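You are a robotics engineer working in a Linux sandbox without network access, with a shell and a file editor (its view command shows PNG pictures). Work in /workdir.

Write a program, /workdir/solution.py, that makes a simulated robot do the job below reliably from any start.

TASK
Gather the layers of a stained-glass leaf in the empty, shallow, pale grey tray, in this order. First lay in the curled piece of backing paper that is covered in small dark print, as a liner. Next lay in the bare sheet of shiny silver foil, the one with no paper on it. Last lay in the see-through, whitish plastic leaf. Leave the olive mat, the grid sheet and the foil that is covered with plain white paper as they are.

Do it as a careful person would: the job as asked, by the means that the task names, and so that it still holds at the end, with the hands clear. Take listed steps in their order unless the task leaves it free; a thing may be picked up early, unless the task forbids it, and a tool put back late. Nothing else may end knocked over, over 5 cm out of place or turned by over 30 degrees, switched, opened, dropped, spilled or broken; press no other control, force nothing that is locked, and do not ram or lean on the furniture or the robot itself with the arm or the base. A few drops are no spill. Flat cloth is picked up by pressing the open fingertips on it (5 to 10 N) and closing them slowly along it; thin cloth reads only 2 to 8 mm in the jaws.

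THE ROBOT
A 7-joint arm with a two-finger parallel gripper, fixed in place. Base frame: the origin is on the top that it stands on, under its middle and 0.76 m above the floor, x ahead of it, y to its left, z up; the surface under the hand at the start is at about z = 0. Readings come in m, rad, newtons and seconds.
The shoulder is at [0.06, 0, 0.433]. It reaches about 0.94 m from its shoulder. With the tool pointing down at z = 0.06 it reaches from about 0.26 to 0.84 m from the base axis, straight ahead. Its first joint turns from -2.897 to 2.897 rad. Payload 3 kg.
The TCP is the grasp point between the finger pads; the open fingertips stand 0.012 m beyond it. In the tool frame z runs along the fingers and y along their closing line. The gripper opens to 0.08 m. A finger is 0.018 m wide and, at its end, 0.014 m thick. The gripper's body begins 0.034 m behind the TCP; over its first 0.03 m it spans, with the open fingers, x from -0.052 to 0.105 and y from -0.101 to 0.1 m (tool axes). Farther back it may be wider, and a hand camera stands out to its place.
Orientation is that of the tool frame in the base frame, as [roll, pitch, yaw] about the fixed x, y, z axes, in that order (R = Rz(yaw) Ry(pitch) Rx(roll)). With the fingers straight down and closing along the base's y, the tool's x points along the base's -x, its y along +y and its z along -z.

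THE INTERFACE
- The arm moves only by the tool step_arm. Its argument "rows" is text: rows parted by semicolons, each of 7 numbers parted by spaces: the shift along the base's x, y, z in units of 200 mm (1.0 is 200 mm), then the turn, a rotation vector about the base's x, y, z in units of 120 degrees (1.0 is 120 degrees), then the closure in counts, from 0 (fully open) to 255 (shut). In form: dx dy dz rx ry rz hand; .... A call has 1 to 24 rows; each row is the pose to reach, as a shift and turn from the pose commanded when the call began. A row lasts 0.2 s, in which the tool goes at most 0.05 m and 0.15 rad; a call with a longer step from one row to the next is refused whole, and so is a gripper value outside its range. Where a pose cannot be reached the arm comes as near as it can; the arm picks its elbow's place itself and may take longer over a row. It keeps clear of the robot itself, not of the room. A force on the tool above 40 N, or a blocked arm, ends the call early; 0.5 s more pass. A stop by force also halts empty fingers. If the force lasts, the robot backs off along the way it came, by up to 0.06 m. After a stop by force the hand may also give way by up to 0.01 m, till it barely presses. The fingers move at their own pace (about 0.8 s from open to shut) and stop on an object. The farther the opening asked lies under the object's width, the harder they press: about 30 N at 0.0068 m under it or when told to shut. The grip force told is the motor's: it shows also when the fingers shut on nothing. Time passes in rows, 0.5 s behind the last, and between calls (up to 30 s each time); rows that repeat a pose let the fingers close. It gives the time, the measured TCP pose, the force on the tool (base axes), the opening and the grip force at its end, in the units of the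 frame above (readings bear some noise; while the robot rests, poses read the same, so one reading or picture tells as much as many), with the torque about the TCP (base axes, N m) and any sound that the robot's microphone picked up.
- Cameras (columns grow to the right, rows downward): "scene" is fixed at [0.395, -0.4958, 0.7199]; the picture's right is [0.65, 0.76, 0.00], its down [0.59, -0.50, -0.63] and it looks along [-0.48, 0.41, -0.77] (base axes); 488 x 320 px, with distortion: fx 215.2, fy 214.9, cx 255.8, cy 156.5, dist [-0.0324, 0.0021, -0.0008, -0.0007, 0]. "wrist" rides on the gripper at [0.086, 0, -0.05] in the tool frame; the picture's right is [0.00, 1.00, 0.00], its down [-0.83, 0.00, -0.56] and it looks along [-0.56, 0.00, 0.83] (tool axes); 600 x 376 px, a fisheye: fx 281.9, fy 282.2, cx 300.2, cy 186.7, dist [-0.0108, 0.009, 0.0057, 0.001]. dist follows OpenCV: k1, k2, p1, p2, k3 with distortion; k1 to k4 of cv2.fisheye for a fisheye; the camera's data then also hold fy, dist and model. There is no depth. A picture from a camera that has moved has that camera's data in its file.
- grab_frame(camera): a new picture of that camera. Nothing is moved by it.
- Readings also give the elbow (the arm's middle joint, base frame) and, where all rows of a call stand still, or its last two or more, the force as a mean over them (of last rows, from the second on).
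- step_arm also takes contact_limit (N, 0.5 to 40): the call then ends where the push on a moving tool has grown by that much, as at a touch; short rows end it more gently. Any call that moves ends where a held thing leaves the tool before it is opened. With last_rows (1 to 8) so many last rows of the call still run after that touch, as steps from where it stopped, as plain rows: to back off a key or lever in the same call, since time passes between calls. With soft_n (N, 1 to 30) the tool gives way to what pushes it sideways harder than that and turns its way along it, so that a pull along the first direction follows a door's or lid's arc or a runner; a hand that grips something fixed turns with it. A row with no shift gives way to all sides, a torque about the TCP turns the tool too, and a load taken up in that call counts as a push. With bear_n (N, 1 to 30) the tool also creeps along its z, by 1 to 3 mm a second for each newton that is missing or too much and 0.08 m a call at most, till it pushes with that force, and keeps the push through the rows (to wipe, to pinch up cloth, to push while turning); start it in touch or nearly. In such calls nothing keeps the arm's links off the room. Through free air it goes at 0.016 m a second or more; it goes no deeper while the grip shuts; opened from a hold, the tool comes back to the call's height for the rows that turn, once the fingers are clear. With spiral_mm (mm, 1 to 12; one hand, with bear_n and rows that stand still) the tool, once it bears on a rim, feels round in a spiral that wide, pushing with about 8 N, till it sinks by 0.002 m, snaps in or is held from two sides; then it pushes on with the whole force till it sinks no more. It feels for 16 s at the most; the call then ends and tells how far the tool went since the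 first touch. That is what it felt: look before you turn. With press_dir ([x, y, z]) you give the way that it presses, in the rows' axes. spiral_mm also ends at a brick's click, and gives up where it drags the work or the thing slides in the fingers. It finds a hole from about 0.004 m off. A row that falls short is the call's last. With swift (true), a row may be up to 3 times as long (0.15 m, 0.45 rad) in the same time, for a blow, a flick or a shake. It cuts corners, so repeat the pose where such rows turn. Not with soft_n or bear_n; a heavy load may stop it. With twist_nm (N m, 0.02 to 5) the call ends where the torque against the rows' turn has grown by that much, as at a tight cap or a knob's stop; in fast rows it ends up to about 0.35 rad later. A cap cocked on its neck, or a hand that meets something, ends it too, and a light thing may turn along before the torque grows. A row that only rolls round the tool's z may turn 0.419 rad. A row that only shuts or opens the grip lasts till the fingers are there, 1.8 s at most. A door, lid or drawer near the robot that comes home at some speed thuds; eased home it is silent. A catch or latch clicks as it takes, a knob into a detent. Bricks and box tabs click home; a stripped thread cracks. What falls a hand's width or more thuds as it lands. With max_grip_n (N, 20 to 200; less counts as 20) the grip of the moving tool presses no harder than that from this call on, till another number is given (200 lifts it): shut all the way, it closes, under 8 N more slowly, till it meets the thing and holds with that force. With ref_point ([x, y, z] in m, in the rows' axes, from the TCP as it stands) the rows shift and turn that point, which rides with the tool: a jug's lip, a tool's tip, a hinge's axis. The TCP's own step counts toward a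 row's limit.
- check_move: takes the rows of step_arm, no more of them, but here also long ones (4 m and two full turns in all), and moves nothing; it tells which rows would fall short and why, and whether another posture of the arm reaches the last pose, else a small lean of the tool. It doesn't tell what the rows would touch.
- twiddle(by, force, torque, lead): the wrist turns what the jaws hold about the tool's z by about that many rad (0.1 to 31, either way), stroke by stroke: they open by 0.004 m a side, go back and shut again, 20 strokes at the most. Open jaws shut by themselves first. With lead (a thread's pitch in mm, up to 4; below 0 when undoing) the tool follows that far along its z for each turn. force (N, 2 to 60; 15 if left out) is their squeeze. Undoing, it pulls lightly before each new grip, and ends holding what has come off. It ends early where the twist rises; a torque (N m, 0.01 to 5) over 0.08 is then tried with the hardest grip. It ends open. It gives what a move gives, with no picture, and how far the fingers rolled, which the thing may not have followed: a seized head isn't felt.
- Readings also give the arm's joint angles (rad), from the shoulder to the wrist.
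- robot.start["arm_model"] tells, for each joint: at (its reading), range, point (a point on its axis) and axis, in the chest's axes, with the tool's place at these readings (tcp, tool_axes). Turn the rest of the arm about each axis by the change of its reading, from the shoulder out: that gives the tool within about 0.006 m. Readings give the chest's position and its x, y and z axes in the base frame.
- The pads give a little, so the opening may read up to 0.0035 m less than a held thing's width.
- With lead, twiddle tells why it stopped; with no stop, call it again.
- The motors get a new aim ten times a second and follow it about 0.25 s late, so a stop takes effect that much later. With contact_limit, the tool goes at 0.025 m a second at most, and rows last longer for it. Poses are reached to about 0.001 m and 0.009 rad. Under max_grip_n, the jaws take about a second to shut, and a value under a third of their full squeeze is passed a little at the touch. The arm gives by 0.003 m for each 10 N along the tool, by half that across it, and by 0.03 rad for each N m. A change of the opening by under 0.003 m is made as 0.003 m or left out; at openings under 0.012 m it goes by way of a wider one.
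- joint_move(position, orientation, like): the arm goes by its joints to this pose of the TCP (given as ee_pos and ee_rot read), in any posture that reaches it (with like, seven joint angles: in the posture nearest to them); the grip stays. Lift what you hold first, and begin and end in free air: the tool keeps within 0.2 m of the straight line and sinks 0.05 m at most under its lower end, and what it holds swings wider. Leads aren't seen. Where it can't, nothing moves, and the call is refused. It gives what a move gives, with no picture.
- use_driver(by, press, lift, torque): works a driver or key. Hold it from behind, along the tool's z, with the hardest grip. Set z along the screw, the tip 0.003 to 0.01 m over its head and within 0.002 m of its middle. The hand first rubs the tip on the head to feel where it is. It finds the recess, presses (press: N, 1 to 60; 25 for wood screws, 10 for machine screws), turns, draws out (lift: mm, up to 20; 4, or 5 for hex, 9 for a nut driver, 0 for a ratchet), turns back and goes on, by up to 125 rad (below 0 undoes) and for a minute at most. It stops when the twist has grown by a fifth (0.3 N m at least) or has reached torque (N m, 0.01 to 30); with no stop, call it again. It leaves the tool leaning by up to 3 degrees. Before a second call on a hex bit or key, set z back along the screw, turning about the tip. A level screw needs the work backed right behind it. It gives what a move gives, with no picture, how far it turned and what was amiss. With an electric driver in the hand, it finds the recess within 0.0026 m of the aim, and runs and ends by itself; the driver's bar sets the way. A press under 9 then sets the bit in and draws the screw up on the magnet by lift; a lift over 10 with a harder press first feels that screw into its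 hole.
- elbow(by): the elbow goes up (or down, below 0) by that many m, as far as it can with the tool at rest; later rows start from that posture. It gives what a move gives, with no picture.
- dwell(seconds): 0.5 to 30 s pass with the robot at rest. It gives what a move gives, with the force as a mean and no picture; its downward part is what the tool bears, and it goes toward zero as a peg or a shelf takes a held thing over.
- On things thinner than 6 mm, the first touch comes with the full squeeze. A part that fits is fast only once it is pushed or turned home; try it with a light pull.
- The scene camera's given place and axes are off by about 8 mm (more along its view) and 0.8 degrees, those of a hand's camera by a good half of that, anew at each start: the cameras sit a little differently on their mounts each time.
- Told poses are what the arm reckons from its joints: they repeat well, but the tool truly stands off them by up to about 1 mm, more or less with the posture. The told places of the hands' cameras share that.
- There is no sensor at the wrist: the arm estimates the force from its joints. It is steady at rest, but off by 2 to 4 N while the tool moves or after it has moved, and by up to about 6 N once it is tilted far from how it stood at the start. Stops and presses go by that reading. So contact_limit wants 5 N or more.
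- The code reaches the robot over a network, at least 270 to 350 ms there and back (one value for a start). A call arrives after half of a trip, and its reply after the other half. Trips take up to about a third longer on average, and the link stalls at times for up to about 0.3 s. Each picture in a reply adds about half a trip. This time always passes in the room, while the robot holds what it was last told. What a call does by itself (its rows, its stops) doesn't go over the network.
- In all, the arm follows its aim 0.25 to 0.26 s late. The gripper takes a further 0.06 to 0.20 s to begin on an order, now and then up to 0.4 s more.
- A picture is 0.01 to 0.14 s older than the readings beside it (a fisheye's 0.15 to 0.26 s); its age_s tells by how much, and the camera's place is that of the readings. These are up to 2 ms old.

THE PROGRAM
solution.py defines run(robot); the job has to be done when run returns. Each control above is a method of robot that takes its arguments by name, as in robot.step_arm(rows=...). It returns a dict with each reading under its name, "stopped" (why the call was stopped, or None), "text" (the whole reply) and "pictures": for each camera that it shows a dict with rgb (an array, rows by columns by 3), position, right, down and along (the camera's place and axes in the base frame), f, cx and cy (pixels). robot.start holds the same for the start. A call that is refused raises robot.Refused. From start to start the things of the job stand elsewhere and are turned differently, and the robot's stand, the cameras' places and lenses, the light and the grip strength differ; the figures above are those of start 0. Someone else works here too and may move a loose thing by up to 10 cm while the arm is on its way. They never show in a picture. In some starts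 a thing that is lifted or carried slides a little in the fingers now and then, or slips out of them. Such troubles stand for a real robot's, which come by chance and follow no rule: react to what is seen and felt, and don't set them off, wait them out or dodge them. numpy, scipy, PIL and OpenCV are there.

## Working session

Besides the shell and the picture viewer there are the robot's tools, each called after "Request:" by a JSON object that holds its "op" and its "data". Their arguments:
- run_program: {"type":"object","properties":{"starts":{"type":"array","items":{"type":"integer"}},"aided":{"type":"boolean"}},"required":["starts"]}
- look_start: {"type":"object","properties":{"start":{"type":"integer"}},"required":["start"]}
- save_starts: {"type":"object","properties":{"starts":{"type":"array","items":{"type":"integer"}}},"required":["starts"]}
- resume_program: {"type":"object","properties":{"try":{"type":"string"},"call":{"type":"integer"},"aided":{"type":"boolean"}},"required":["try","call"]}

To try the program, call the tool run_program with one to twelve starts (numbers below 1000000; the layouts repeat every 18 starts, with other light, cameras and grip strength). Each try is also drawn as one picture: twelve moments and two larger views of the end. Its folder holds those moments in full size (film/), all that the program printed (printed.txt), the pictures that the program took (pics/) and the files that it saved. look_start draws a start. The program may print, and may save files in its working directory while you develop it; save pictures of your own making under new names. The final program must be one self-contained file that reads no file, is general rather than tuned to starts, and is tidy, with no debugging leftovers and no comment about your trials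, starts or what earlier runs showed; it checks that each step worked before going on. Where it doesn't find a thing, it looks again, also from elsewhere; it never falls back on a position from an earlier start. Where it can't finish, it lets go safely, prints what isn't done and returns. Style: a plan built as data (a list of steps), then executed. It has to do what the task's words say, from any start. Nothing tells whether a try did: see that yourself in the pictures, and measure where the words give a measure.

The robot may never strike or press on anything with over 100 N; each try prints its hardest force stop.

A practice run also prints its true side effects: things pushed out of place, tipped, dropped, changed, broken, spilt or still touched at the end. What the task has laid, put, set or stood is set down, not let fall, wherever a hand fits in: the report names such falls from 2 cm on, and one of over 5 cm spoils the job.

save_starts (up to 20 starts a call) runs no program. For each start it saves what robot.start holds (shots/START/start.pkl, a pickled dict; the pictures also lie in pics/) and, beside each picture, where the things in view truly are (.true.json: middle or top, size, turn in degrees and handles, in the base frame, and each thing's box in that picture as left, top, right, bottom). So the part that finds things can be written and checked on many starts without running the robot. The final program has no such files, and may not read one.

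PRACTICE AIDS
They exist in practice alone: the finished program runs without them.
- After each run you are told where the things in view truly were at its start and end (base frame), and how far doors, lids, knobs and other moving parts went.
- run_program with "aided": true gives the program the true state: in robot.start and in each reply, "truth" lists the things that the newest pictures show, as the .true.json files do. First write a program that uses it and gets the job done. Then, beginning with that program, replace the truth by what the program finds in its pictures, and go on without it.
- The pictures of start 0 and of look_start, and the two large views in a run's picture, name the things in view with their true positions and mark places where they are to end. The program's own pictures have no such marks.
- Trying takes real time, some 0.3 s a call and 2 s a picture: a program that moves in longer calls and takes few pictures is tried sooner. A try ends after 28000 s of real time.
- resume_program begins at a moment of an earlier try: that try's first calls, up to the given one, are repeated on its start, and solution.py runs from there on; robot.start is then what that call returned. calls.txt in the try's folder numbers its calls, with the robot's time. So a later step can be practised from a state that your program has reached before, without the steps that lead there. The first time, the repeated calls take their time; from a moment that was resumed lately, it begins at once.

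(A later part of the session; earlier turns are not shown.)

View /tmp/m.png

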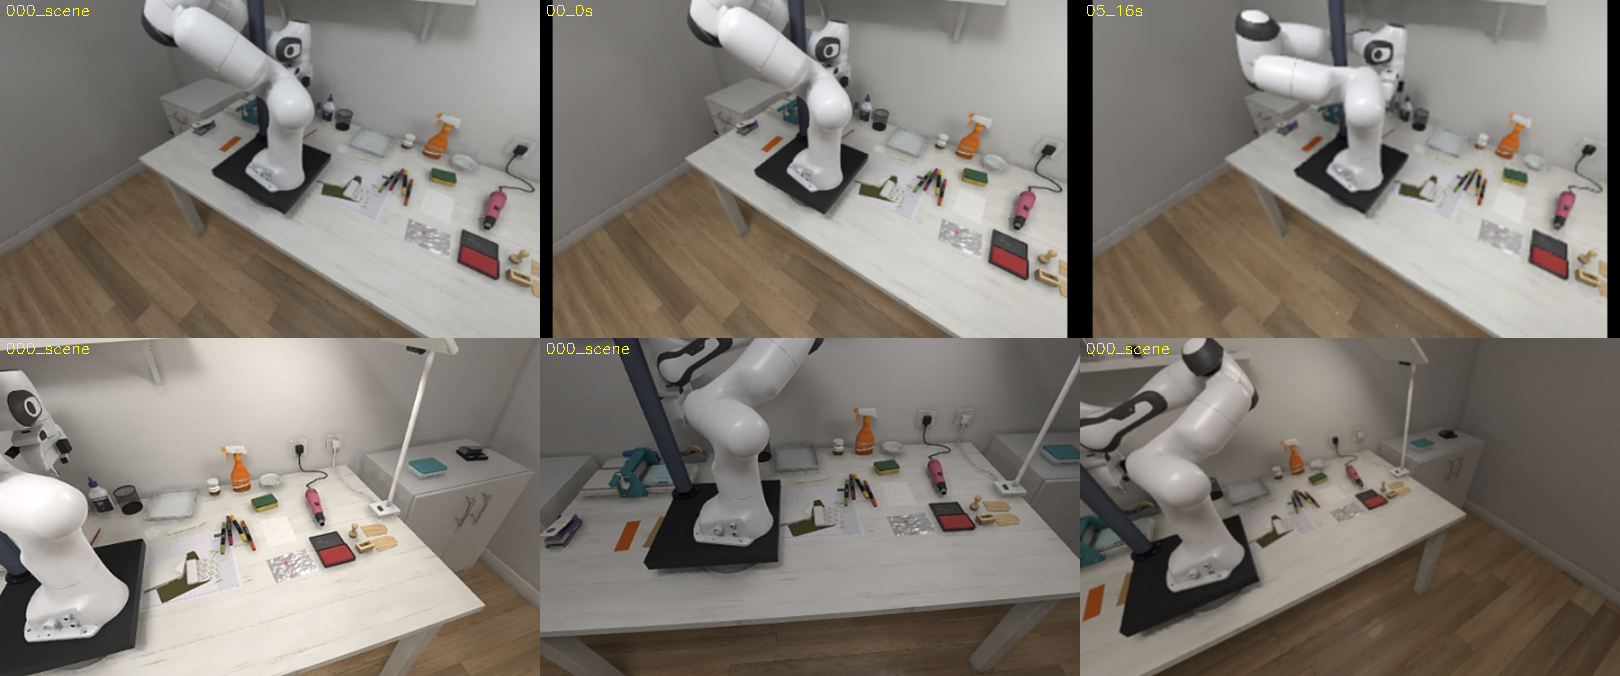

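```bash
cd /workdir; wc -l src/*.py; cat src/a_head.py src/d_hand.py
```

```text
   39 src/a_head.py
  146 src/b_geo.py
   52 src/b_geo2.py
  192 src/c_find.py
  215 src/d_hand.py
  249 src/e_layers.py
   65 src/f_plan.py
  958 total
"""Lay the printed backing paper, the bare foil and the clear leaf into the tray, in that order.

Everything is found in pictures of the wrist camera, redrawn as charts seen from straight above.
Lengths are in metres and angles in degrees. The hand always points down; its yaw is the direction
in which its camera looks, and its jaws close across that direction.
"""
import itertools
from collections import Counter, namedtuple
from contextlib import suppress
from dataclasses import dataclass

import cv2
import numpy as np
from scipy.optimize import least_squares
from scipy.spatial.transform import Rotation

# The things.
TRAY_SIZE, TRAY_INSIDE, TRAY_HEIGHT = (0.19, 0.18), (0.176, 0.176), 0.022
PRINT_SIZE, CURL_WIDTH, CURL_HEIGHT = (0.068, 0.094), 0.033, 0.009
FOIL_SIZE = (0.14, 0.10)
LEAF_RADIUS = 0.033

# The robot.
OPEN = 0.08
FINGERTIP = 0.012                     # how far the fingertips stand below the TCP
SHOULDER = np.array([0.06, 0.0])
REACH = (0.27, 0.7)                   # from the shoulder's axis, with the hand raised to look
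AHEAD = 90.0                          # the yaw that looks across the table
HOME = (0.36, 0.30), 0.3, AHEAD       # a pose well clear of everything
UPRIGHT = [0.8, -0.1, 0.0, 2.6, 0.0, 0.7, -0.8]     # the joint angles there, with the elbow up

# Where the hand goes to look over the table, with its yaw.
SURVEY_HEIGHT, TRAY_VIEW_HEIGHT = 0.27, 0.17
LOOKOUTS = [((0.20, 0.42), 90), ((0.36, 0.22), 150), ((0.42, 0.10), 90), ((0.45, 0.15), 20),
            ((0.55, 0.00), 90), ((0.50, 0.32), 70), ((0.28, 0.40), 130), ((0.05, 0.38), 90)]

RETRIES = 5                           # for each thing


# ---------------------------------------------------------------- the arm and its camera

class Setback(Exception):
    """A step did not work."""


class Hand:
    """The gripper, moved to whole poses. `aim` is its commanded x, y, z, yaw and opening."""

    def __init__(self, robot):
        self.robot, self.reading, self.roll = robot, robot.start, 0.0
        self.aim = np.array([0.0, 0.0, 0.0, AHEAD, self.reading["gripper_width"]])
        self.adopt()

    def adopt(self):
        """Go on from the measured pose."""
        self.turn = Rotation.from_euler("xyz", self.reading["ee_rot"])
        yaw = self.turn.as_euler("ZXY", degrees=True)[0]
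        self.aim[:4] = *self.reading["ee_pos"], nearest_turn(yaw, self.aim[3], 360)

    def pose(self):
        return Pose(self.aim[:2].copy(), self.aim[3])

    def height(self):
        return self.reading["ee_pos"][2]

    def turn_for(self, yaw):
        return Rotation.from_euler("ZXY", [yaw, self.roll, 180], degrees=True)

    def rows(self, aims):
        lines = []
        for *place, yaw, opening in aims:
            shift = (place - self.aim[:3]) / 0.2
            turn = (self.turn_for(yaw) * self.turn.inv()).as_rotvec(degrees=True) / 120
            counts = round(255 * np.clip(1 - opening / OPEN, 0, 1))
            lines.append(" ".join(f"{value:.5f}" for value in (*shift, *turn)) + f" {counts}")
        return "; ".join(lines)

    def reaches(self, pose, heights):
        aims = [[*pose.centre, z, pose.angle, self.aim[4]] for z in heights]
        return "would fall short" not in self.robot.check_move(rows=self.rows(aims))

    def send(self, aims, options):
        self.reading = self.robot.step_arm(rows=self.rows(aims), **options)
        jaws_moved = aims[-1][4] != self.aim[4]
        self.aim, self.turn = aims[-1].copy(), self.turn_for(aims[-1][3])
        done = not self.reading["stopped"] and "out of reach" not in self.reading["text"]
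        if not done or "bear_n" in options:
            self.adopt()
        if not done and jaws_moved:
            self.aim[4] = self.reading["gripper_width"]
        return done

    def move(self, xy=(None, None), z=None, yaw=None, opening=None, step=0.04, rows=1, **options):
        """Go straight there, in at least so many rows. Tells whether the arm got through."""
        goal = np.array([now if new is None else new for now, new in zip(self.aim, (*xy, z, yaw, opening))])
        way = goal - self.aim
        count = int(np.ceil(max(rows, np.linalg.norm(way[:3]) / step, abs(way[3]) / 6.5)))
        aims = np.linspace(self.aim, goal, count + 1)[1:]
        return all(self.send(aims[first:first + 24], options) for first in range(0, count, 24))

    def go(self, *goal, **options):
        """A move that has to get through."""
        if not self.move(*goal, **options):
            raise Setback(self.reading["stopped"] or "the place is out of reach")

    def swing(self, xy, z, yaw, like):
        """Go there by the joints, into the posture nearest to the given one."""
        orientation = self.turn_for(yaw).as_euler("xyz").tolist()
        self.reading = self.robot.joint_move(position=[*xy, z], orientation=orientation, like=like)
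        self.adopt()
        if self.reading["stopped"]:
            raise Setback(self.reading["stopped"])

    def persist(self, *goal, **options):
        """A small move on the table, taken up again where the jolt of a fingertip or a sheet stops it."""
        if not any(self.move(*goal, **options) for _ in range(3)):
            self.go(*goal, **options)

    def lower(self, z):
        """Go straight down, gently enough to stop on whatever may be in the way. A late touch is eased off."""
        if self.move(z=z, step=0.005, contact_limit=10):
            return
        if self.height() > z + 0.004:
            raise Setback(self.reading["stopped"] or "the place is out of reach")
        self.go(z=self.height() + 0.001)

    def press(self, give):
        """Set the fingertips on what lies just under them, so that the arm gives by that much."""
        for _ in range(8):
            if abs(self.height() - give - self.aim[2]) < 0.0005:
                return
            self.move(z=self.height() - give, step=0.002)
        raise Setback("the fingertips do not come to rest")

    def stroke(self, give, *goal, **options):
        """Move with the fingertips pressed on a sheet, pressing anew where a jolt stops the arm."""
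        for _ in range(4):
            self.press(give)
            if self.move(*goal, **options):
                return
        raise Setback("the fingertips do not slide")

    def lift_off(self):
        """Leave the table slowly, and go on from the pose that is measured in free air."""
        self.persist(z=self.height() + 0.013, step=0.004)
        self.adopt()
        self.roll = 0.0

    def rise(self, z):
        """Go straight up to at least that height."""
        if self.height() < 0.04:
            self.lift_off()
        self.roll = 0.0
        self.move(z=max(self.aim[2], z), step=0.02)


class Bench:
    """What the robot knows of the table, and how it looks for things there."""

    def __init__(self, robot):
        self.robot, self.hand = robot, Hand(robot)
        self.mount, self.views = np.zeros(6), []
        self.tray = None

    def look(self, *pose):
        if pose:
            self.hand.go(*pose)
        self.hand.move()
        return View(self.robot.grab_frame(camera="wrist")["pictures"]["wrist"], self.mount)

    def look_at(self, centre, z, yaw=AHEAD):
        outward = centre - 0.01 * unit(yaw) - SHOULDER
        return self.look(SHOULDER + outward * np.clip(np.linalg.norm(outward), *REACH) / np.linalg.norm(outward), z, yaw)

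    def straighten(self):
        """With its elbow swung aside, the arm loses reach and its forearm needs more room."""
        if abs(self.hand.reading["joint angles"][2]) > 0.6:
            self.hand.rise(SURVEY_HEIGHT)
            self.hand.move(*HOME)
            with suppress(self.robot.Refused):
                self.hand.swing(*HOME, UPRIGHT)

    def survey(self):
        """Look over the table, and learn from the overlaps how the camera truly sits."""
        self.hand.go(z=SURVEY_HEIGHT, opening=OPEN)
        self.views, self.mount[:] = [], 0.0
        for xy, yaw in LOOKOUTS:
            self.views.append(self.look(xy, SURVEY_HEIGHT, yaw))
            middle = np.mean([view.middle() for view in self.views], axis=0)
            if len(self.views) >= 4 and fit_mount(self.views, self.mount, middle) >= 50:
                return
        raise Setback("the views of the table do not agree")

    def sightings(self, find):
        """Where a thing may be: by the survey, and then by new looks from every lookout."""
        def search(view):
            return find(view, view.middle(), 0.35)

        yield max(map(search, self.views), key=lambda pose: pose.rating)
        for xy, yaw in LOOKOUTS:
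            yield search(self.look(xy, SURVEY_HEIGHT, yaw))

    def locate(self, find, heights, last=None):
        """Find a thing and make sure of it from the given heights. Gives its pose and the last view."""
        yaws = itertools.cycle((AHEAD, AHEAD - 45, AHEAD, AHEAD + 45))
        for pose in itertools.chain([last] if last else [], self.sightings(find)):
            if pose.rating < 1:
                continue
            yaw = next(yaws)
            for z in heights:
                view = self.look_at(pose.centre, z, yaw)
                pose = find(view, pose.centre, 0.12)
                if pose.rating < 1:
                    self.hand.go(z=heights[0])
                    break
            else:
                return pose, view
        raise Setback("it is nowhere to be seen")

    def sight_tray(self):
        tray = next((pose for pose in self.sightings(find_tray) if pose.rating >= 1.3), None)
        if not tray:
            raise Setback("it is nowhere to be seen")
        self.note_tray(tray)

    def locate_tray(self):
        """Look down into the tray. Gives that view."""
        tray, view = self.locate(find_tray, [TRAY_VIEW_HEIGHT], self.tray)
        self.note_tray(tray)
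        return view

    def note_tray(self, tray):
        self.tray = Pose(tray.centre, nearest_turn(tray.angle, self.tray.angle if self.tray else AHEAD, 90), tray.rating)

    def tray_stays(self, view):
        """Whether a view bears out that the tray stands about where it did."""
        tray = find_tray(view, self.tray.centre, 0.12)
        stays = tray.rating > 0.6 and np.linalg.norm(tray.centre - self.tray.centre) < 0.015
        if stays:
            self.note_tray(tray)
        return stays

    def tray_holds(self, pose, size):
        """Whether all of a rectangle lies within the tray."""
        corners = [pose.at(x * size[0], y * size[1]) for x, y in itertools.product((-0.5, 0.5), repeat=2)]
        return bool(self.tray.covers(np.array(corners), TRAY_INSIDE).all())

    def recover(self):
        return self.straighten

    def give_up(self):
        """Looking leaves nothing in the hand."""
```

```bash
cd /workdir; cat src/e_layers.py src/f_plan.py
```

```text
# ---------------------------------------------------------------- the layers

class Layer:
    """A sheet on its way into the tray.

    `pose` is where it was last seen. `grip` is the hand's pose where it took the sheet, for as long
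    as the sheet may be in the jaws, and `goal` the hand's pose for laying it in. `spot` is where it
    came to lie, in the tray's axes.
    """

    way_out = np.zeros(2)

    def __init__(self, bench, below=None):
        self.bench, self.hand, self.below = bench, bench.hand, below
        self.pose = self.view = self.grip = self.goal = self.tray = self.spot = None

    def locate(self):
        self.bench.straighten()
        self.pose, self.view = self.bench.locate(self.find, self.look_heights, self.pose)

    def reach_down(self, grip, opening, z):
        self.hand.go(grip.centre, 0.06, grip.angle, opening)
        self.hand.lower(z)
        self.grip = grip

    def left_behind(self, view):
        return self.find(view, self.pose.centre, 0.1).rating >= 0.5

    def pick_up(self):
        self.grasp()
        self.hand.persist(self.hand.pose().centre + self.way_out, self.carry_height, step=0.02)
        view = self.bench.look()
        if self.left_behind(view) or not self.in_hand(view):
            raise Setback("it did not come along")

    def carry(self):
        """Bring the sheet over its place, following the tray if that has been moved."""
        for _ in range(4):
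            self.goal = self.goal_in(self.bench.tray)
            self.hand.go(self.goal.centre, yaw=self.goal.angle)
            view = self.bench.look(self.goal.centre, self.carry_height)
            if not self.in_hand(view):
                raise Setback("it does not show in the hand")
            if self.bench.tray_stays(view):
                self.goal = self.goal_in(self.bench.tray)
                return
            self.hand.go(z=TRAY_VIEW_HEIGHT)
            self.bench.locate_tray()
        raise Setback("the tray does not stay in sight")

    def set_down(self, pose):
        self.hand.go(pose.centre, yaw=pose.angle, step=0.02)
        self.hand.lower(self.release_height)
        self.release()
        self.grip = None

    def lay(self):
        self.set_down(self.goal)

    def withdraw(self):
        self.hand.rise(0.07)
        self.hand.go(z=max(self.hand.aim[2], 0.1), opening=OPEN)

    def lies_in_tray(self):
        self.withdraw()
        self.view = self.bench.locate_tray()
        self.tray = self.bench.tray
        pose = self.find_in_tray()
        self.spot = self.tray.offset(pose.centre) if pose else None
        return pose is not None

    def check(self):
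        if not self.lies_in_tray():
            self.goal = None
            raise Setback("it does not show there")

    def recover(self):
        """Get clear after a setback, and give the step to go on with. In doubt, the jaws open low down."""
        self.hand.rise(self.carry_height)
        if self.grip:
            view = self.bench.look()
            if not self.left_behind(view):
                if self.in_hand(view):
                    return self.carry
                self.set_down(self.goal or self.grip)
        self.withdraw()
        carried, self.grip, self.goal = self.goal, None, None
        return self.check if carried and self.lies_in_tray() else self.locate

    def give_up(self):
        """Lay the sheet back where it came from."""
        self.hand.rise(self.carry_height)
        if self.grip:
            self.set_down(Pose(self.grip.centre + self.way_out, self.grip.angle))
        self.withdraw()
        self.hand.go(z=TRAY_VIEW_HEIGHT)


class Paper(Layer):
    """The paper is taken by its curl, which stands up from the table."""

    find = staticmethod(find_paper)
    look_heights, carry_height, release_height = (0.18, 0.13), 0.105, 0.021
    way_out = np.array([0.02, 0.0])
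    on_curl = (-0.0465, -0.029)

    def grip_on(self, face):
        return Pose(face.at(*self.on_curl), nearest_turn(face.angle + 90, AHEAD, 180))

    def draw_near(self):
        """Where the curl lies too near the robot, hook one finger behind it and draw the paper out."""
        for _ in range(3):
            if self.hand.reaches(self.grip_on(self.pose), (0.06, 0.019)):
                return
            yaw = self.pose.angle + 158
            hook = Pose(self.pose.at(-0.078, 0.0) - OPEN / 2 * unit(yaw + 90), self.pose.angle)
            self.hand.go(hook.at(0.04, 0.0), 0.07, yaw, OPEN)
            self.hand.go(hook.centre, 0.035, step=0.02)
            self.hand.lower(0.018)
            self.hand.go(hook.at(0.036, -0.004), step=0.005)
            self.hand.go(z=0.04, step=0.01)
            self.locate()
        raise Setback("its curl stays out of reach")

    def grasp(self):
        self.reach_down(self.grip_on(self.pose), 0.055, 0.019)
        self.hand.persist(opening=0.006, rows=12)
        self.hand.lift_off()

    def in_hand(self, view):
        """Print shows just before the pad on whose side the face lay."""
        hand, side = self.hand.pose(), np.sign(self.grip.offset(self.pose.centre)[1])
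        chart = Chart(view, hand.centre, 0.04, self.hand.height() - FINGERTIP, 0.0005, whole=True)
        before_pad = Pose(hand.at(-0.014, 0.012 * side), hand.angle)
        return chart.mean(ground(chart) - chart.light, before_pad, (0.012, 0.022)) > 0.035

    def goal_in(self, tray):
        """The curl goes to the near side, which leaves the flat face for the other layers."""
        face = Pose(tray.at(0.002, -0.002), tray.angle)
        return Pose(face.at(*self.on_curl), nearest_turn(face.angle + self.grip.angle - self.pose.angle, AHEAD, 360))

    def release(self):
        self.hand.persist(opening=0.043, rows=8)

    def find_in_tray(self):
        face = find_paper(self.view, self.tray.centre, 0.08)
        whole = Pose(face.at(-CURL_WIDTH / 2, 0.0), face.angle)
        inside = self.bench.tray_holds(whole, np.add(PRINT_SIZE, (CURL_WIDTH, 0.0)) - 0.02)
        return face if face.rating >= 0.8 and inside else None


class Foil(Layer):
    """The foil is pinched up in a pleat, which is smoothed out again in the tray."""

    find = staticmethod(find_foil)
    look_heights, carry_height, release_height = (0.17, 0.17), 0.1, 0.02

    def grasp(self):
        self.reach_down(Pose(self.pose.centre, nearest_turn(self.pose.angle + 90, AHEAD, 180)), 0.066, 0.015)
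        self.hand.stroke(0.0028, opening=0.0, rows=12)
        self.hand.lift_off()

    def in_hand(self, view):
        """The pleat keeps the jaws from shutting."""
        return 0.0007 < self.hand.reading["gripper_width"] < 0.008

    def goal_in(self, tray):
        """The foil goes on the paper's face, clear of the curl and of the tray's walls."""
        room = np.subtract(TRAY_INSIDE, FOIL_SIZE[::-1]) / 2 - 0.012
        return Pose(tray.at(*np.clip(self.below.spot + [0.016, 0.0], -room, room)), tray.angle)

    def release(self):
        self.hand.persist(z=0.0175)
        self.hand.persist(opening=0.012, rows=2)

    def smooth(self):
        """Press the fingertips on both sides of the pleat and draw them apart."""
        self.hand.move(rows=8, bear_n=9)
        for opening in (0.03, 0.05):
            self.hand.move(opening=opening, rows=5, bear_n=9)

    def find_in_tray(self):
        foil = find_foil_in_tray(self.view, self.tray, self.below.view, self.below.tray)
        return foil if foil.rating >= 1 else None


class Leaf(Layer):
    """One finger stands on the table; the other slides the leaf against it, until it arches between them."""

    look_heights, carry_height, release_height = (0.17, 0.11), 0.065, 0.036

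    def find(self, view, centre, radius):
        return find_leaf(view, centre, radius, self.bench.tray)

    def draw_clear(self):
        """Where the leaf lies against the tray, draw it away under the fingertips."""
        tray, half = self.bench.tray, np.divide(TRAY_SIZE, 2)
        for _ in range(2):
            away = self.pose.centre - tray.at(*np.clip(tray.offset(self.pose.centre), -half, half))
            gap = np.linalg.norm(away) - LEAF_RADIUS
            if gap > 0.006:
                return
            leaf = Pose(self.pose.centre, np.degrees(np.arctan2(away[1], away[0])))
            self.hand.go(leaf.at(0.008, 0.0), 0.06, nearest_turn(leaf.angle, AHEAD, 180), 0.014)
            self.hand.lower(0.015)
            self.hand.stroke(0.0025, leaf.at(0.022 - gap, 0.0), step=0.004)
            self.withdraw()
            self.locate()

    def free_side(self):
        """The direction in which a finger has room on the table beside the leaf."""
        chart = Chart(self.view, self.pose.centre, 0.07)
        taken = cluttered(chart) | self.bench.tray.covers(chart.places(), np.add(TRAY_SIZE, 0.004))

        def hindrance(side):
            finger = Pose(self.pose.centre + (LEAF_RADIUS + 0.01) * unit(side), side)
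            return chart.mean(taken, finger, (0.02, 0.024)) + abs(side) / 500

        return min(range(-90, 91, 15), key=hindrance)

    def grasp(self):
        leaf = Pose(self.pose.centre, self.free_side())
        self.hand.roll = 0.5        # so that the standing finger touches first and the leaf cannot pass under it
        self.reach_down(Pose(leaf.at(0.0055, 0.0), leaf.angle + 90), 0.058, 0.015)
        self.hand.stroke(0.0034, leaf.at(0.0175, 0.0), opening=0.028, rows=5)
        self.hand.lift_off()

    def in_hand(self, view):
        """Veins show somewhere between the pads."""
        hand = self.hand.pose()
        chart = Chart(view, hand.centre, 0.05, self.hand.height(), 0.0005, whole=True)
        lines = veins(chart)
        return any(chart.mean(lines, Pose(hand.at(along, 0.0), hand.angle), (0.012, 0.014)) > 0.03
                   for along in np.arange(-0.012, 0.025, 0.006))

    def goal_in(self, tray):
        """The leaf goes on the middle of the foil."""
        return Pose(tray.at(*self.below.spot), tray.angle)

    def release(self):
        """Lay the leaf down about its hanging edge; then only the finger at its other edge gives way."""
        self.hand.persist(self.hand.pose().at(0.0, -0.01), 0.022, step=0.003)
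        self.hand.persist(self.hand.pose().at(0.0, -0.0125), opening=0.053, rows=8)

    def find_in_tray(self):
        leaf = find_leaf_in_tray(self.view, self.tray, self.below.view, self.below.tray)
        return leaf if leaf.rating >= 1 and self.bench.tray_holds(leaf, (LEAF_RADIUS * 1.4,) * 2) else None


# ---------------------------------------------------------------- the plan

Step = namedtuple("Step", "words owner action")


def build_plan(bench):
    paper = Paper(bench)
    foil = Foil(bench, below=paper)
    leaf = Leaf(bench, below=foil)
    return [
        Step("bring the elbow up", bench, bench.straighten),
        Step("look over the table", bench, bench.survey),
        Step("find the tray", bench, bench.sight_tray),

        Step("find the printed paper", paper, paper.locate),
        Step("bring the paper within reach", paper, paper.draw_near),
        Step("pick up the paper", paper, paper.pick_up),
        Step("carry the paper to the tray", paper, paper.carry),
        Step("lay the paper in", paper, paper.lay),
        Step("see the paper lie in the tray", paper, paper.check),

        Step("find the bare foil", foil, foil.locate),
        Step("pick up the foil", foil, foil.pick_up),
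        Step("carry the foil to the tray", foil, foil.carry),
        Step("lay the foil in", foil, foil.lay),
        Step("smooth the foil out", foil, foil.smooth),
        Step("see the foil lie in the tray", foil, foil.check),

        Step("find the plastic leaf", leaf, leaf.locate),
        Step("draw the leaf clear of the tray", leaf, leaf.draw_clear),
        Step("pick up the leaf", leaf, leaf.pick_up),
        Step("carry the leaf to the tray", leaf, leaf.carry),
        Step("lay the leaf in", leaf, leaf.lay),
        Step("see the leaf lie in the tray", leaf, leaf.check),
    ]


def execute(plan, troubles):
    """Work through the plan, taking up again after a setback. Gives the steps that are left."""
    actions, setbacks = [step.action for step in plan], Counter()
    index, recovering = 0, False
    while index < len(plan) and setbacks[plan[index].owner] <= RETRIES:
        step = plan[index]
        try:
            if recovering:
                index, recovering = actions.index(step.owner.recover()), False
            else:
                step.action()
                index += 1
        except troubles as trouble:
            print(f"Could not {step.words}: {trouble}")
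            setbacks[step.owner] += 1
            recovering = True
    return plan[index:]


def run(robot):
    bench, troubles = Bench(robot), (Setback, robot.Refused)
    left = execute(build_plan(bench), troubles)
    if not left:
        print("The paper, the foil and the leaf lie in the tray.")
        return
    with suppress(*troubles):
        left[0].owner.give_up()
    print("Not done:", "; ".join(step.words for step in left))
```

```bash
cd /workdir; cat src/b_geo.py src/b_geo2.py src/c_find.py
```

```text
# ---------------------------------------------------------------- geometry

def unit(angle):
    return np.array([np.cos(np.radians(angle)), np.sin(np.radians(angle))])


def nearest_turn(angle, wanted, period):
    """The angle that is equal to `angle` but for whole periods and lies nearest to `wanted`."""
    return angle + period * round((wanted - angle) / period)


@dataclass
class Pose:
    """Where a flat thing lies, and how well the picture bears that out: from 1 on, it is believed."""
    centre: np.ndarray
    angle: float = 0.0
    rating: float = 0.0

    def at(self, along, across):
        return self.centre + along * unit(self.angle) + across * unit(self.angle + 90)

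    def rated(self, factor):
        return Pose(self.centre, self.angle, self.rating * factor)

    def offset(self, point):
        return (point - self.centre) @ np.column_stack([unit(self.angle), unit(self.angle + 90)])

    def covers(self, point, size):
        """Whether a point lies in the rectangle of that size round this pose."""
        return np.all(abs(self.offset(point)) <= np.divide(size, 2), axis=-1)


class View:
    """A picture of the fisheye. `mount` shifts and turns the told camera, in its own axes."""

    def __init__(self, picture, mount):
        self.picture, self.mount = picture, mount

    def camera(self, mount=None):
        mount = self.mount if mount is None else mount
        axes = np.column_stack([self.picture[key] for key in ("right", "down", "along")])
        eye = self.picture["position"] + axes @ mount[:3]
        return eye, axes @ Rotation.from_rotvec(mount[3:]).as_matrix()

    def rays(self, points):
        eye, axes = self.camera()
        return (points - eye) @ axes

    def on_table(self, rays, mount=None):
        eye, axes = self.camera(mount)
        ways = rays @ axes.T
        return eye[:2] - ways[..., :2] * eye[2] / ways[..., 2:]

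    def middle(self):
        return self.on_table(np.array([0.0, -0.1, 1.0]))

    def sample(self, points, whole=False):
        """The colours at a grid of points, and which are in sight: in front of the fingers, or `whole`."""
        picture, k = self.picture, self.picture["dist"]
        x, y, z = np.moveaxis(self.rays(points), -1, 0)
        aside = np.hypot(x, y) + 1e-12
        angle = np.minimum(np.arctan2(aside, z), 1.3)
        scale = angle * np.polyval([k[3], k[2], k[1], k[0], 1], angle ** 2) / aside
        column = (picture["cx"] + picture["f"] * x * scale).astype("f")
        row = (picture["cy"] + picture["fy"] * y * scale).astype("f")
        rows, columns = picture["rgb"].shape[:2]
        seen = (angle < 1.02) & (column > 1) & (column < columns - 2) & (row > 1)
        colours = cv2.remap(picture["rgb"], column, row, cv2.INTER_CUBIC, borderMode=cv2.BORDER_REPLICATE)
        return colours, seen & (row < rows * (0.95 if whole else 0.69))

    def shows(self, pose, size):
        """Whether all of a rectangle on the table is in sight."""
        corners = [[[*pose.at(x * size[0], y * size[1]), 0.0] for x in (-0.5, 0.5)] for y in (-0.5, 0.5)]
        return bool(self.sample(np.array(corners))[1].all())


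class Chart:
    """A level plane as seen from above, in logarithms, so that shade and colour cast drop out."""

    def __init__(self, view, centre, radius, height=0.0, step=0.001, whole=False):
        self.centre, self.step, self.half = np.array(centre, float), step, round(radius / step)
        ticks = np.arange(-self.half, self.half + 1) * step
        x, y = np.meshgrid(centre[0] + ticks, centre[1] + ticks)
        colours, self.seen = view.sample(np.dstack([x, y, np.full_like(x, height)]), whole)
        red, green, blue = np.moveaxis(np.log(colours.astype("f") + 4), -1, 0)
        self.light = (red + green + blue) / 3
        self.blue = self.smooth(blue - red, 0.001)
        self.pink = self.smooth(red - green, 0.001)

    def points(self, pixels):
        return self.centre + (np.asarray(pixels) - self.half) * self.step

    def places(self):
        return self.points(np.dstack(np.indices(self.light.shape)[::-1]))

    def smooth(self, layer, sigma):
        return cv2.GaussianBlur(layer.astype("f"), (0, 0), sigma / self.step)

    def disc(self, diameter):
        size = 2 * round(diameter / self.step / 2) + 1
        return cv2.getStructuringElement(cv2.MORPH_ELLIPSE, (size, size))

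    def morph(self, layer, operation, diameter):
        return cv2.morphologyEx(layer.astype("f"), operation, self.disc(diameter))

    def mean(self, layer, pose, size):
        return layer[pose.covers(self.places(), size)].mean()

    def usual(self, layer, percentile=50):
        return np.percentile(layer[self.seen], percentile) if self.seen.any() else 0.0

    def pale(self):
        """Where the chart shows something white or grey."""
        coloured = np.hypot(self.blue - self.usual(self.blue), self.pink - self.usual(self.pink)) > 0.16
        return self.seen & ~coloured & (self.light > self.usual(self.light, 75) - 0.9)

    def best_pose(self, layers, angles, rate, step):
        """Try a pattern at every place and angle.

        rate(mean, *layers) rates the pattern for all places at once; mean(layer, along, across)
        is the mean of a layer over that box, in the pattern's own axes.
        """
        shrink, half = self.step / step, int(self.half * self.step / step)
        size = (2 * half + 1,) * 2
        layers = [self.smooth(layer, step / 2) for layer in layers]

        def mean(layer, along, across):
            box = [2 * round((high - low) / step / 2 - 0.5) + 1 for low, high in (along, across)]
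            shift = np.array([[1, 0, -sum(along) / 2 / step], [0, 1, -sum(across) / 2 / step]])
            return cv2.warpAffine(cv2.blur(layer, box, borderType=cv2.BORDER_CONSTANT), shift, size)

        best = Pose(self.centre, 0.0, -np.inf)
        for angle in angles:
            turn = cv2.getRotationMatrix2D((self.half, self.half), float(angle), shrink)
            turn[:, 2] += half - self.half
            ratings = rate(mean, *(cv2.warpAffine(layer, turn, size) for layer in layers))
            _, rating, _, pixel = cv2.minMaxLoc(ratings)
            if rating > best.rating:
                best = Pose(Pose(self.centre, angle).at(*(np.array(pixel) - half) * step), float(angle), rating)
        return best


def ramp(value, low, high):
    return np.clip((value - low) / (high - low), 0, 1).astype("f")


# ---------------------------------------------------------------- the camera's true mount

def match_patches(first, second, reach, half=12):
    """Points of the table that two charts both show: where each of the two puts them."""
    a, b = (chart.smooth(chart.light, 0.001) - chart.smooth(chart.light, 0.005) for chart in (first, second))
    side = 2 * (half + reach) + 1
    shared = cv2.erode((first.seen & second.seen).astype("u1"), np.ones((side, side), "u1"), borderValue=0)
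    shared &= cv2.erode(first.pale().astype("u1"), np.ones((2 * half + 1,) * 2, "u1"))
    corners = cv2.goodFeaturesToTrack(np.clip(a, -0.08, 0.08), 250, 0.01, 10, mask=shared, blockSize=9)
    pairs = []
    for x, y in [] if corners is None else corners[:, 0].astype(int):
        wide = half + reach
        fit = cv2.matchTemplate(b[y - wide:y + wide + 1, x - wide:x + wide + 1],
                                a[y - half:y + half + 1, x - half:x + half + 1], cv2.TM_CCOEFF_NORMED)
        _, best, _, (column, row) = cv2.minMaxLoc(fit)
        if best < 0.7 or not (0 < column < 2 * reach and 0 < row < 2 * reach):
            continue
        before = np.array([fit[row, column - 1], fit[row - 1, column]])
        after = np.array([fit[row, column + 1], fit[row + 1, column]])
        shift = np.array([column, row]) - reach + (after - before) / (2 * (2 * best - after - before) + 1e-9)
        fit[max(row - 2, 0):row + 3, max(column - 2, 0):column + 3] = -1
        if fit.max() < best - 0.08:
            pairs.append([(x, y), (x, y) + shift])
    points = first.points(np.reshape(pairs, (-1, 2, 2)))
    return np.moveaxis(np.dstack([points, np.zeros((len(points), 2))]), 1, 0)


def fit_mount(views, mount, centre):
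    """Set `mount` so that the views agree about the table. Gives the number of points that agree."""
    for reach, tolerance in ((16, 0.002), (6, 0.0006), (6, 0.0004)):
        charts = [Chart(view, centre, 0.3) for view in views]
        matches = []
        for (one, first), (other, second) in itertools.combinations(zip(views, charts), 2):
            here, there = match_patches(first, second, reach)
            eyes = one.camera()[0], other.camera()[0]
            parallax = (here - eyes[0])[:, :2] / eyes[0][2] - (there - eyes[1])[:, :2] / eyes[1][2]
            parallax /= np.linalg.norm(parallax, axis=1, keepdims=True) + 1e-9
            matches.append((one, one.rays(here), other, other.rays(there), parallax))

        def misfits(guess):
            # A raised point strays only along its parallax, so the two parts are weighed apart.
            parts = [guess / np.repeat([0.007, 0.014], 3)]
            for one, here, other, there, parallax in matches:
                stray = (one.on_table(here, guess) - other.on_table(there, guess)) / tolerance
                parts += [np.sum(stray * parallax, axis=1), np.sum(stray * parallax[:, ::-1] * [1, -1], axis=1)]
            return np.concatenate(parts)

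        result = least_squares(misfits, mount, loss="cauchy", x_scale=0.003)
        mount[:] = result.x
    return np.count_nonzero(abs(result.fun[6:]) < 1.5) // 2


# ---------------------------------------------------------------- finding the things

def span(length, middle=0.0):
    return middle - length / 2, middle + length / 2


def oriented(axis, across, along):
    """A box that lies `across` the given axis of a pattern and `along` the other."""
    return (tuple(sorted(across)), along)[::1 - 2 * axis]


def filled(mean, layer, size, margin=0.012):
    """How evenly a layer fills a rectangle, less how much of it there is beside the rectangle."""
    halves = [((-side / 2, 0), (0, side / 2)) for side in size]
    inside = np.array([mean(layer, *box) for box in itertools.product(*halves)])
    beside = np.array([mean(layer, *oriented(axis, span(margin, sign * (size[axis] + margin) / 2), span(size[1 - axis])))
                       for axis, sign in itertools.product((0, 1), (1, -1))])
    return (inside.mean(0) + inside.min(0) - beside.mean(0) - beside.max(0)) / 2


def outlined(mean, layers, box):
    """How much of a box's outline is a step in the layers."""
    total = 0
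    for axis in (0, 1):
        before, after = (oriented(axis, (0, sign * 0.003), span(0.008)) for sign in (-1, 1))
        steps = np.tanh(sum(abs(mean(layer, *after) - mean(layer, *before)) for layer in layers))
        total = total + sum(mean(steps, *oriented(axis, span(0.001, at), box[1 - axis])) for at in box[axis]) / 4
    return total


def near(angle):
    return angle + np.arange(-7, 8)


def find_tray(view, centre, radius):
    """The tray is bluer than the table and ends in a thin bright rim."""
    def layers(chart):
        pale = chart.pale()
        rim = ramp(chart.morph(chart.light, cv2.MORPH_TOPHAT, 0.008), 0.03, 0.12)
        return [chart.blue * pale, pale, rim * chart.seen]

    def rate(mean, blue, pale, rim):
        total = 0
        for axis, sign in itertools.product((0, 1), (1, -1)):
            inner, outer = (oriented(axis, span(0.009, side * sign * 0.007), span(0.012)) for side in (-1, 1))
            shares = mean(pale, *inner) + 1e-6, mean(pale, *outer) + 1e-6
            rise = ramp(mean(blue, *inner) / shares[0] - mean(blue, *outer) / shares[1], 0.01, 0.05)
            line = mean(rim, *oriented(axis, span(0.003), span(0.012))) - mean(rim, *inner)
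            wall = rise * (np.minimum(*shares) > 0.6) * (0.3 + 0.7 * ramp(line, 0.0, 0.7))
            place = span(0.001, sign * (TRAY_SIZE[axis] / 2 - 0.001))
            total = total + mean(wall, *oriented(axis, place, span(TRAY_SIZE[1 - axis]))) / 4
        return total

    chart = Chart(view, centre, radius + 0.14, TRAY_HEIGHT, whole=True)
    rough = chart.best_pose(layers(chart), range(0, 180, 3), rate, 0.003)
    chart = Chart(view, rough.centre, 0.16, TRAY_HEIGHT, whole=True)
    fine = chart.best_pose(layers(chart), np.r_[near(rough.angle), near(rough.angle + 90)], rate, 0.001)
    return fine.rated(1 / 0.3)


def ground(chart):
    """The brightness with thin dark strokes taken out."""
    return chart.morph(chart.light, cv2.MORPH_CLOSE, 0.006)


def ink(chart):
    """Thin, dark, colourless strokes on an even pale ground."""
    blank = ground(chart)
    even = chart.morph(blank, cv2.MORPH_GRADIENT, 0.006) < 0.15
    bright = blank > chart.usual(chart.light, 75) - 0.5
    colour = abs(chart.blue - chart.smooth(chart.blue, 0.005))
    return ramp(blank - chart.light - 2 * colour, 0.04, 0.14) * chart.pale() * even * bright


def find_paper(view, centre, radius):
    """The pose of the printed face, pointing away from the blank curl along one of its long sides."""
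    def rate_face(mean, strokes):
        return filled(mean, strokes, PRINT_SIZE)

    def rate_whole(mean, strokes, light, blue, curl_light, curl_blue):
        face = span(PRINT_SIZE[0]), span(PRINT_SIZE[1])
        curl = span(CURL_WIDTH, -(PRINT_SIZE[0] + CURL_WIDTH) / 2), face[1]
        return (3 * rate_face(mean, strokes) + outlined(mean, (light, blue), face)
                + outlined(mean, (curl_light, curl_blue), curl))

    chart = Chart(view, centre, radius + 0.07, 0.001)
    rough = chart.best_pose([ink(chart)], range(0, 180, 6), rate_face, 0.003)
    low, high = (Chart(view, rough.centre, 0.11, height) for height in (0.001, CURL_HEIGHT))
    layers = [ink(low), ground(low) / 0.2, low.blue / 0.05, ground(high) / 0.2, high.blue / 0.05]
    fine = low.best_pose(layers, np.r_[near(rough.angle), near(rough.angle + 180)], rate_whole, 0.001)
    one_sheet = ramp(ground(low)[fine.covers(low.places(), (0.05, 0.06))].std(), 0.08, 0.055)
    return Pose(fine.centre, fine.angle, rough.rating / 0.12 * one_sheet * view.shows(fine, PRINT_SIZE))


def find_foil(view, centre, radius):
    """The bare foil is a whole rectangle of glints and shades."""
    def glitter(chart):
        blank, white = chart.morph(chart.light, cv2.MORPH_CLOSE, 0.004), chart.usual(chart.light, 75)
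        lightest, darkest = (chart.morph(blank, way, 0.012) for way in (cv2.MORPH_DILATE, cv2.MORPH_ERODE))
        relief = chart.morph(blank, cv2.MORPH_TOPHAT, 0.02) + chart.morph(blank, cv2.MORPH_BLACKHAT, 0.02)
        return ramp(relief, 0.05, 0.2) * chart.pale() * (lightest > white - 0.15) * (darkest > white - 0.7)

    def rate_glitter(mean, spots):
        return filled(mean, spots, FOIL_SIZE)

    def rate_whole(mean, spots, light, blue):
        return rate_glitter(mean, spots) + outlined(mean, (light, blue), [span(side) for side in FOIL_SIZE])

    chart = Chart(view, centre, radius + 0.1)
    rough = chart.best_pose([glitter(chart)], range(0, 180, 6), rate_glitter, 0.003)
    chart = Chart(view, rough.centre, 0.15)
    layers = [glitter(chart), chart.light / 0.2, chart.blue / 0.05]
    fine = chart.best_pose(layers, range(0, 180, 2), rate_whole, 0.002)
    fine = chart.best_pose(layers, near(fine.angle), rate_whole, 0.001)
    return Pose(fine.centre, fine.angle, rough.rating / 0.3 * view.shows(fine, FOIL_SIZE))


def veins(chart):
    """How far thin bright lines stand out."""
    return chart.morph(chart.smooth(chart.light, 0.0007), cv2.MORPH_TOPHAT, 0.008)


def patches(mean, layer, count, distance, size):
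    """A layer's means over square patches that stand in a circle."""
    places = [distance * unit(angle) for angle in np.arange(count) * 360 / count]
    return np.array([mean(layer, span(size, x), span(size, y)) for x, y in places])


def cluttered(chart):
    """Where there are hard edges or colours, and so no bare table."""
    return (chart.morph(chart.light, cv2.MORPH_GRADIENT, 0.008) > 0.3) | ~chart.pale()


def find_leaf(view, centre, radius, tray):
    """On the table, the leaf is a round patch of faint veins, a little lighter and bluer than the wood."""
    def rate(mean, *layers):
        blue, light, lines, rough = (patches(mean, layer, 4, 0.012, 0.016) for layer in layers)
        blue_ring, light_ring, lines_ring, rough_ring = (patches(mean, layer, 12, 0.04, 0.01) for layer in layers)
        bluer = blue.min(0) - blue_ring
        bare = (ramp(bluer, 0.005, 0.022) * (bluer < 0.08) * ramp(lines.min(0) - lines_ring, -0.003, 0.003)
                * ramp(rough_ring, 0.4, 0.1))
        lighter = light.mean(0) - np.median(light_ring[:6] + light_ring[6:], axis=0) / 2
        return (np.sort(bare, axis=0)[3:6].mean(0) * ramp(lighter, 0.0, 0.02) * ramp(lighter, 0.3, 0.2)
                * ramp(rough.max(0), 0.3, 0.05))

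    chart = Chart(view, centre, radius + 0.05)
    rough = cluttered(chart) | tray.covers(chart.places(), TRAY_INSIDE)
    leaf = chart.best_pose([chart.blue, chart.light, veins(chart), rough], [0], rate, 0.002)
    chart = Chart(view, leaf.centre, 0.055, step=0.0005)
    places = chart.places()
    for _ in range(8):
        away = np.linalg.norm(places - leaf.centre, axis=-1)
        tint = chart.blue - np.percentile(chart.blue[(away > 0.036) & (away < 0.046)], 40)
        weight = ramp(tint, 0.01, 0.025) * (away < LEAF_RADIUS) + 1e-9
        leaf.centre = np.tensordot(weight, places, 2) / weight.sum()
    lines = veins(chart)
    drawn = (lines > 0.6 * np.percentile(lines[away < 0.025], 85)) & (tint > 0.005) & (away < LEAF_RADIUS + 0.003)
    drawn = chart.morph(drawn, cv2.MORPH_CLOSE, 0.003).astype("u1")
    _, labels, stats, _ = cv2.connectedComponentsWithStats(drawn)
    if len(stats) > 1:
        middle, size = cv2.minEnclosingCircle(places[labels == 1 + stats[1:, cv2.CC_STAT_AREA].argmax()].astype("f") * 1000)
        if abs(size / 1000 - LEAF_RADIUS) < 0.004:
            leaf.centre = np.array(middle) / 1000
    return leaf.rated(1 / 0.75)


def find_foil_in_tray(view, tray, earlier_view, earlier_tray):
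    """Against the tray's floor, the foil is a plain grey patch that was not there before."""
    def plain(chart, tray):
        floor = tray.covers(chart.places(), np.subtract(TRAY_INSIDE, 0.01))
        grey = ramp(np.percentile(chart.blue[floor], 85) - chart.blue, 0.012, 0.03) * floor
        return grey * ramp(chart.smooth(ink(chart), 0.004), 0.1, 0.03)

    def rate(mean, patch):
        return sum(mean(patch, *(span(side * share) for side in FOIL_SIZE)) for share in (0.6, 0.8, 1.0)) / 3

    chart, earlier = Chart(view, tray.centre, 0.13, 0.005), Chart(earlier_view, earlier_tray.centre, 0.13, 0.005)
    patch = plain(chart, tray) * (1 - plain(earlier, earlier_tray))
    return chart.best_pose([patch], tray.angle + np.array([0, 90]), rate, 0.002).rated(1 / 0.3)


def find_leaf_in_tray(view, tray, earlier_view, earlier_tray):
    """On the foil, the leaf is a round patch of bright veins that were not there before."""
    def rate(mean, lines):
        return patches(mean, lines, 4, 0.012, 0.02).mean(0) - patches(mean, lines, 12, 0.04, 0.01).mean(0)

    chart, earlier = Chart(view, tray.centre, 0.13, 0.008), Chart(earlier_view, earlier_tray.centre, 0.13, 0.008)
    known = chart.morph(chart.smooth(ramp(veins(earlier), 0.03, 0.1), 0.002) > 0.3, cv2.MORPH_DILATE, 0.016)
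    lines = ramp(veins(chart), 0.03, 0.1) * (1 - known) * tray.covers(chart.places(), np.subtract(TRAY_INSIDE, 0.01))
    return chart.best_pose([lines], [0], rate, 0.002).rated(1 / 0.15)
```

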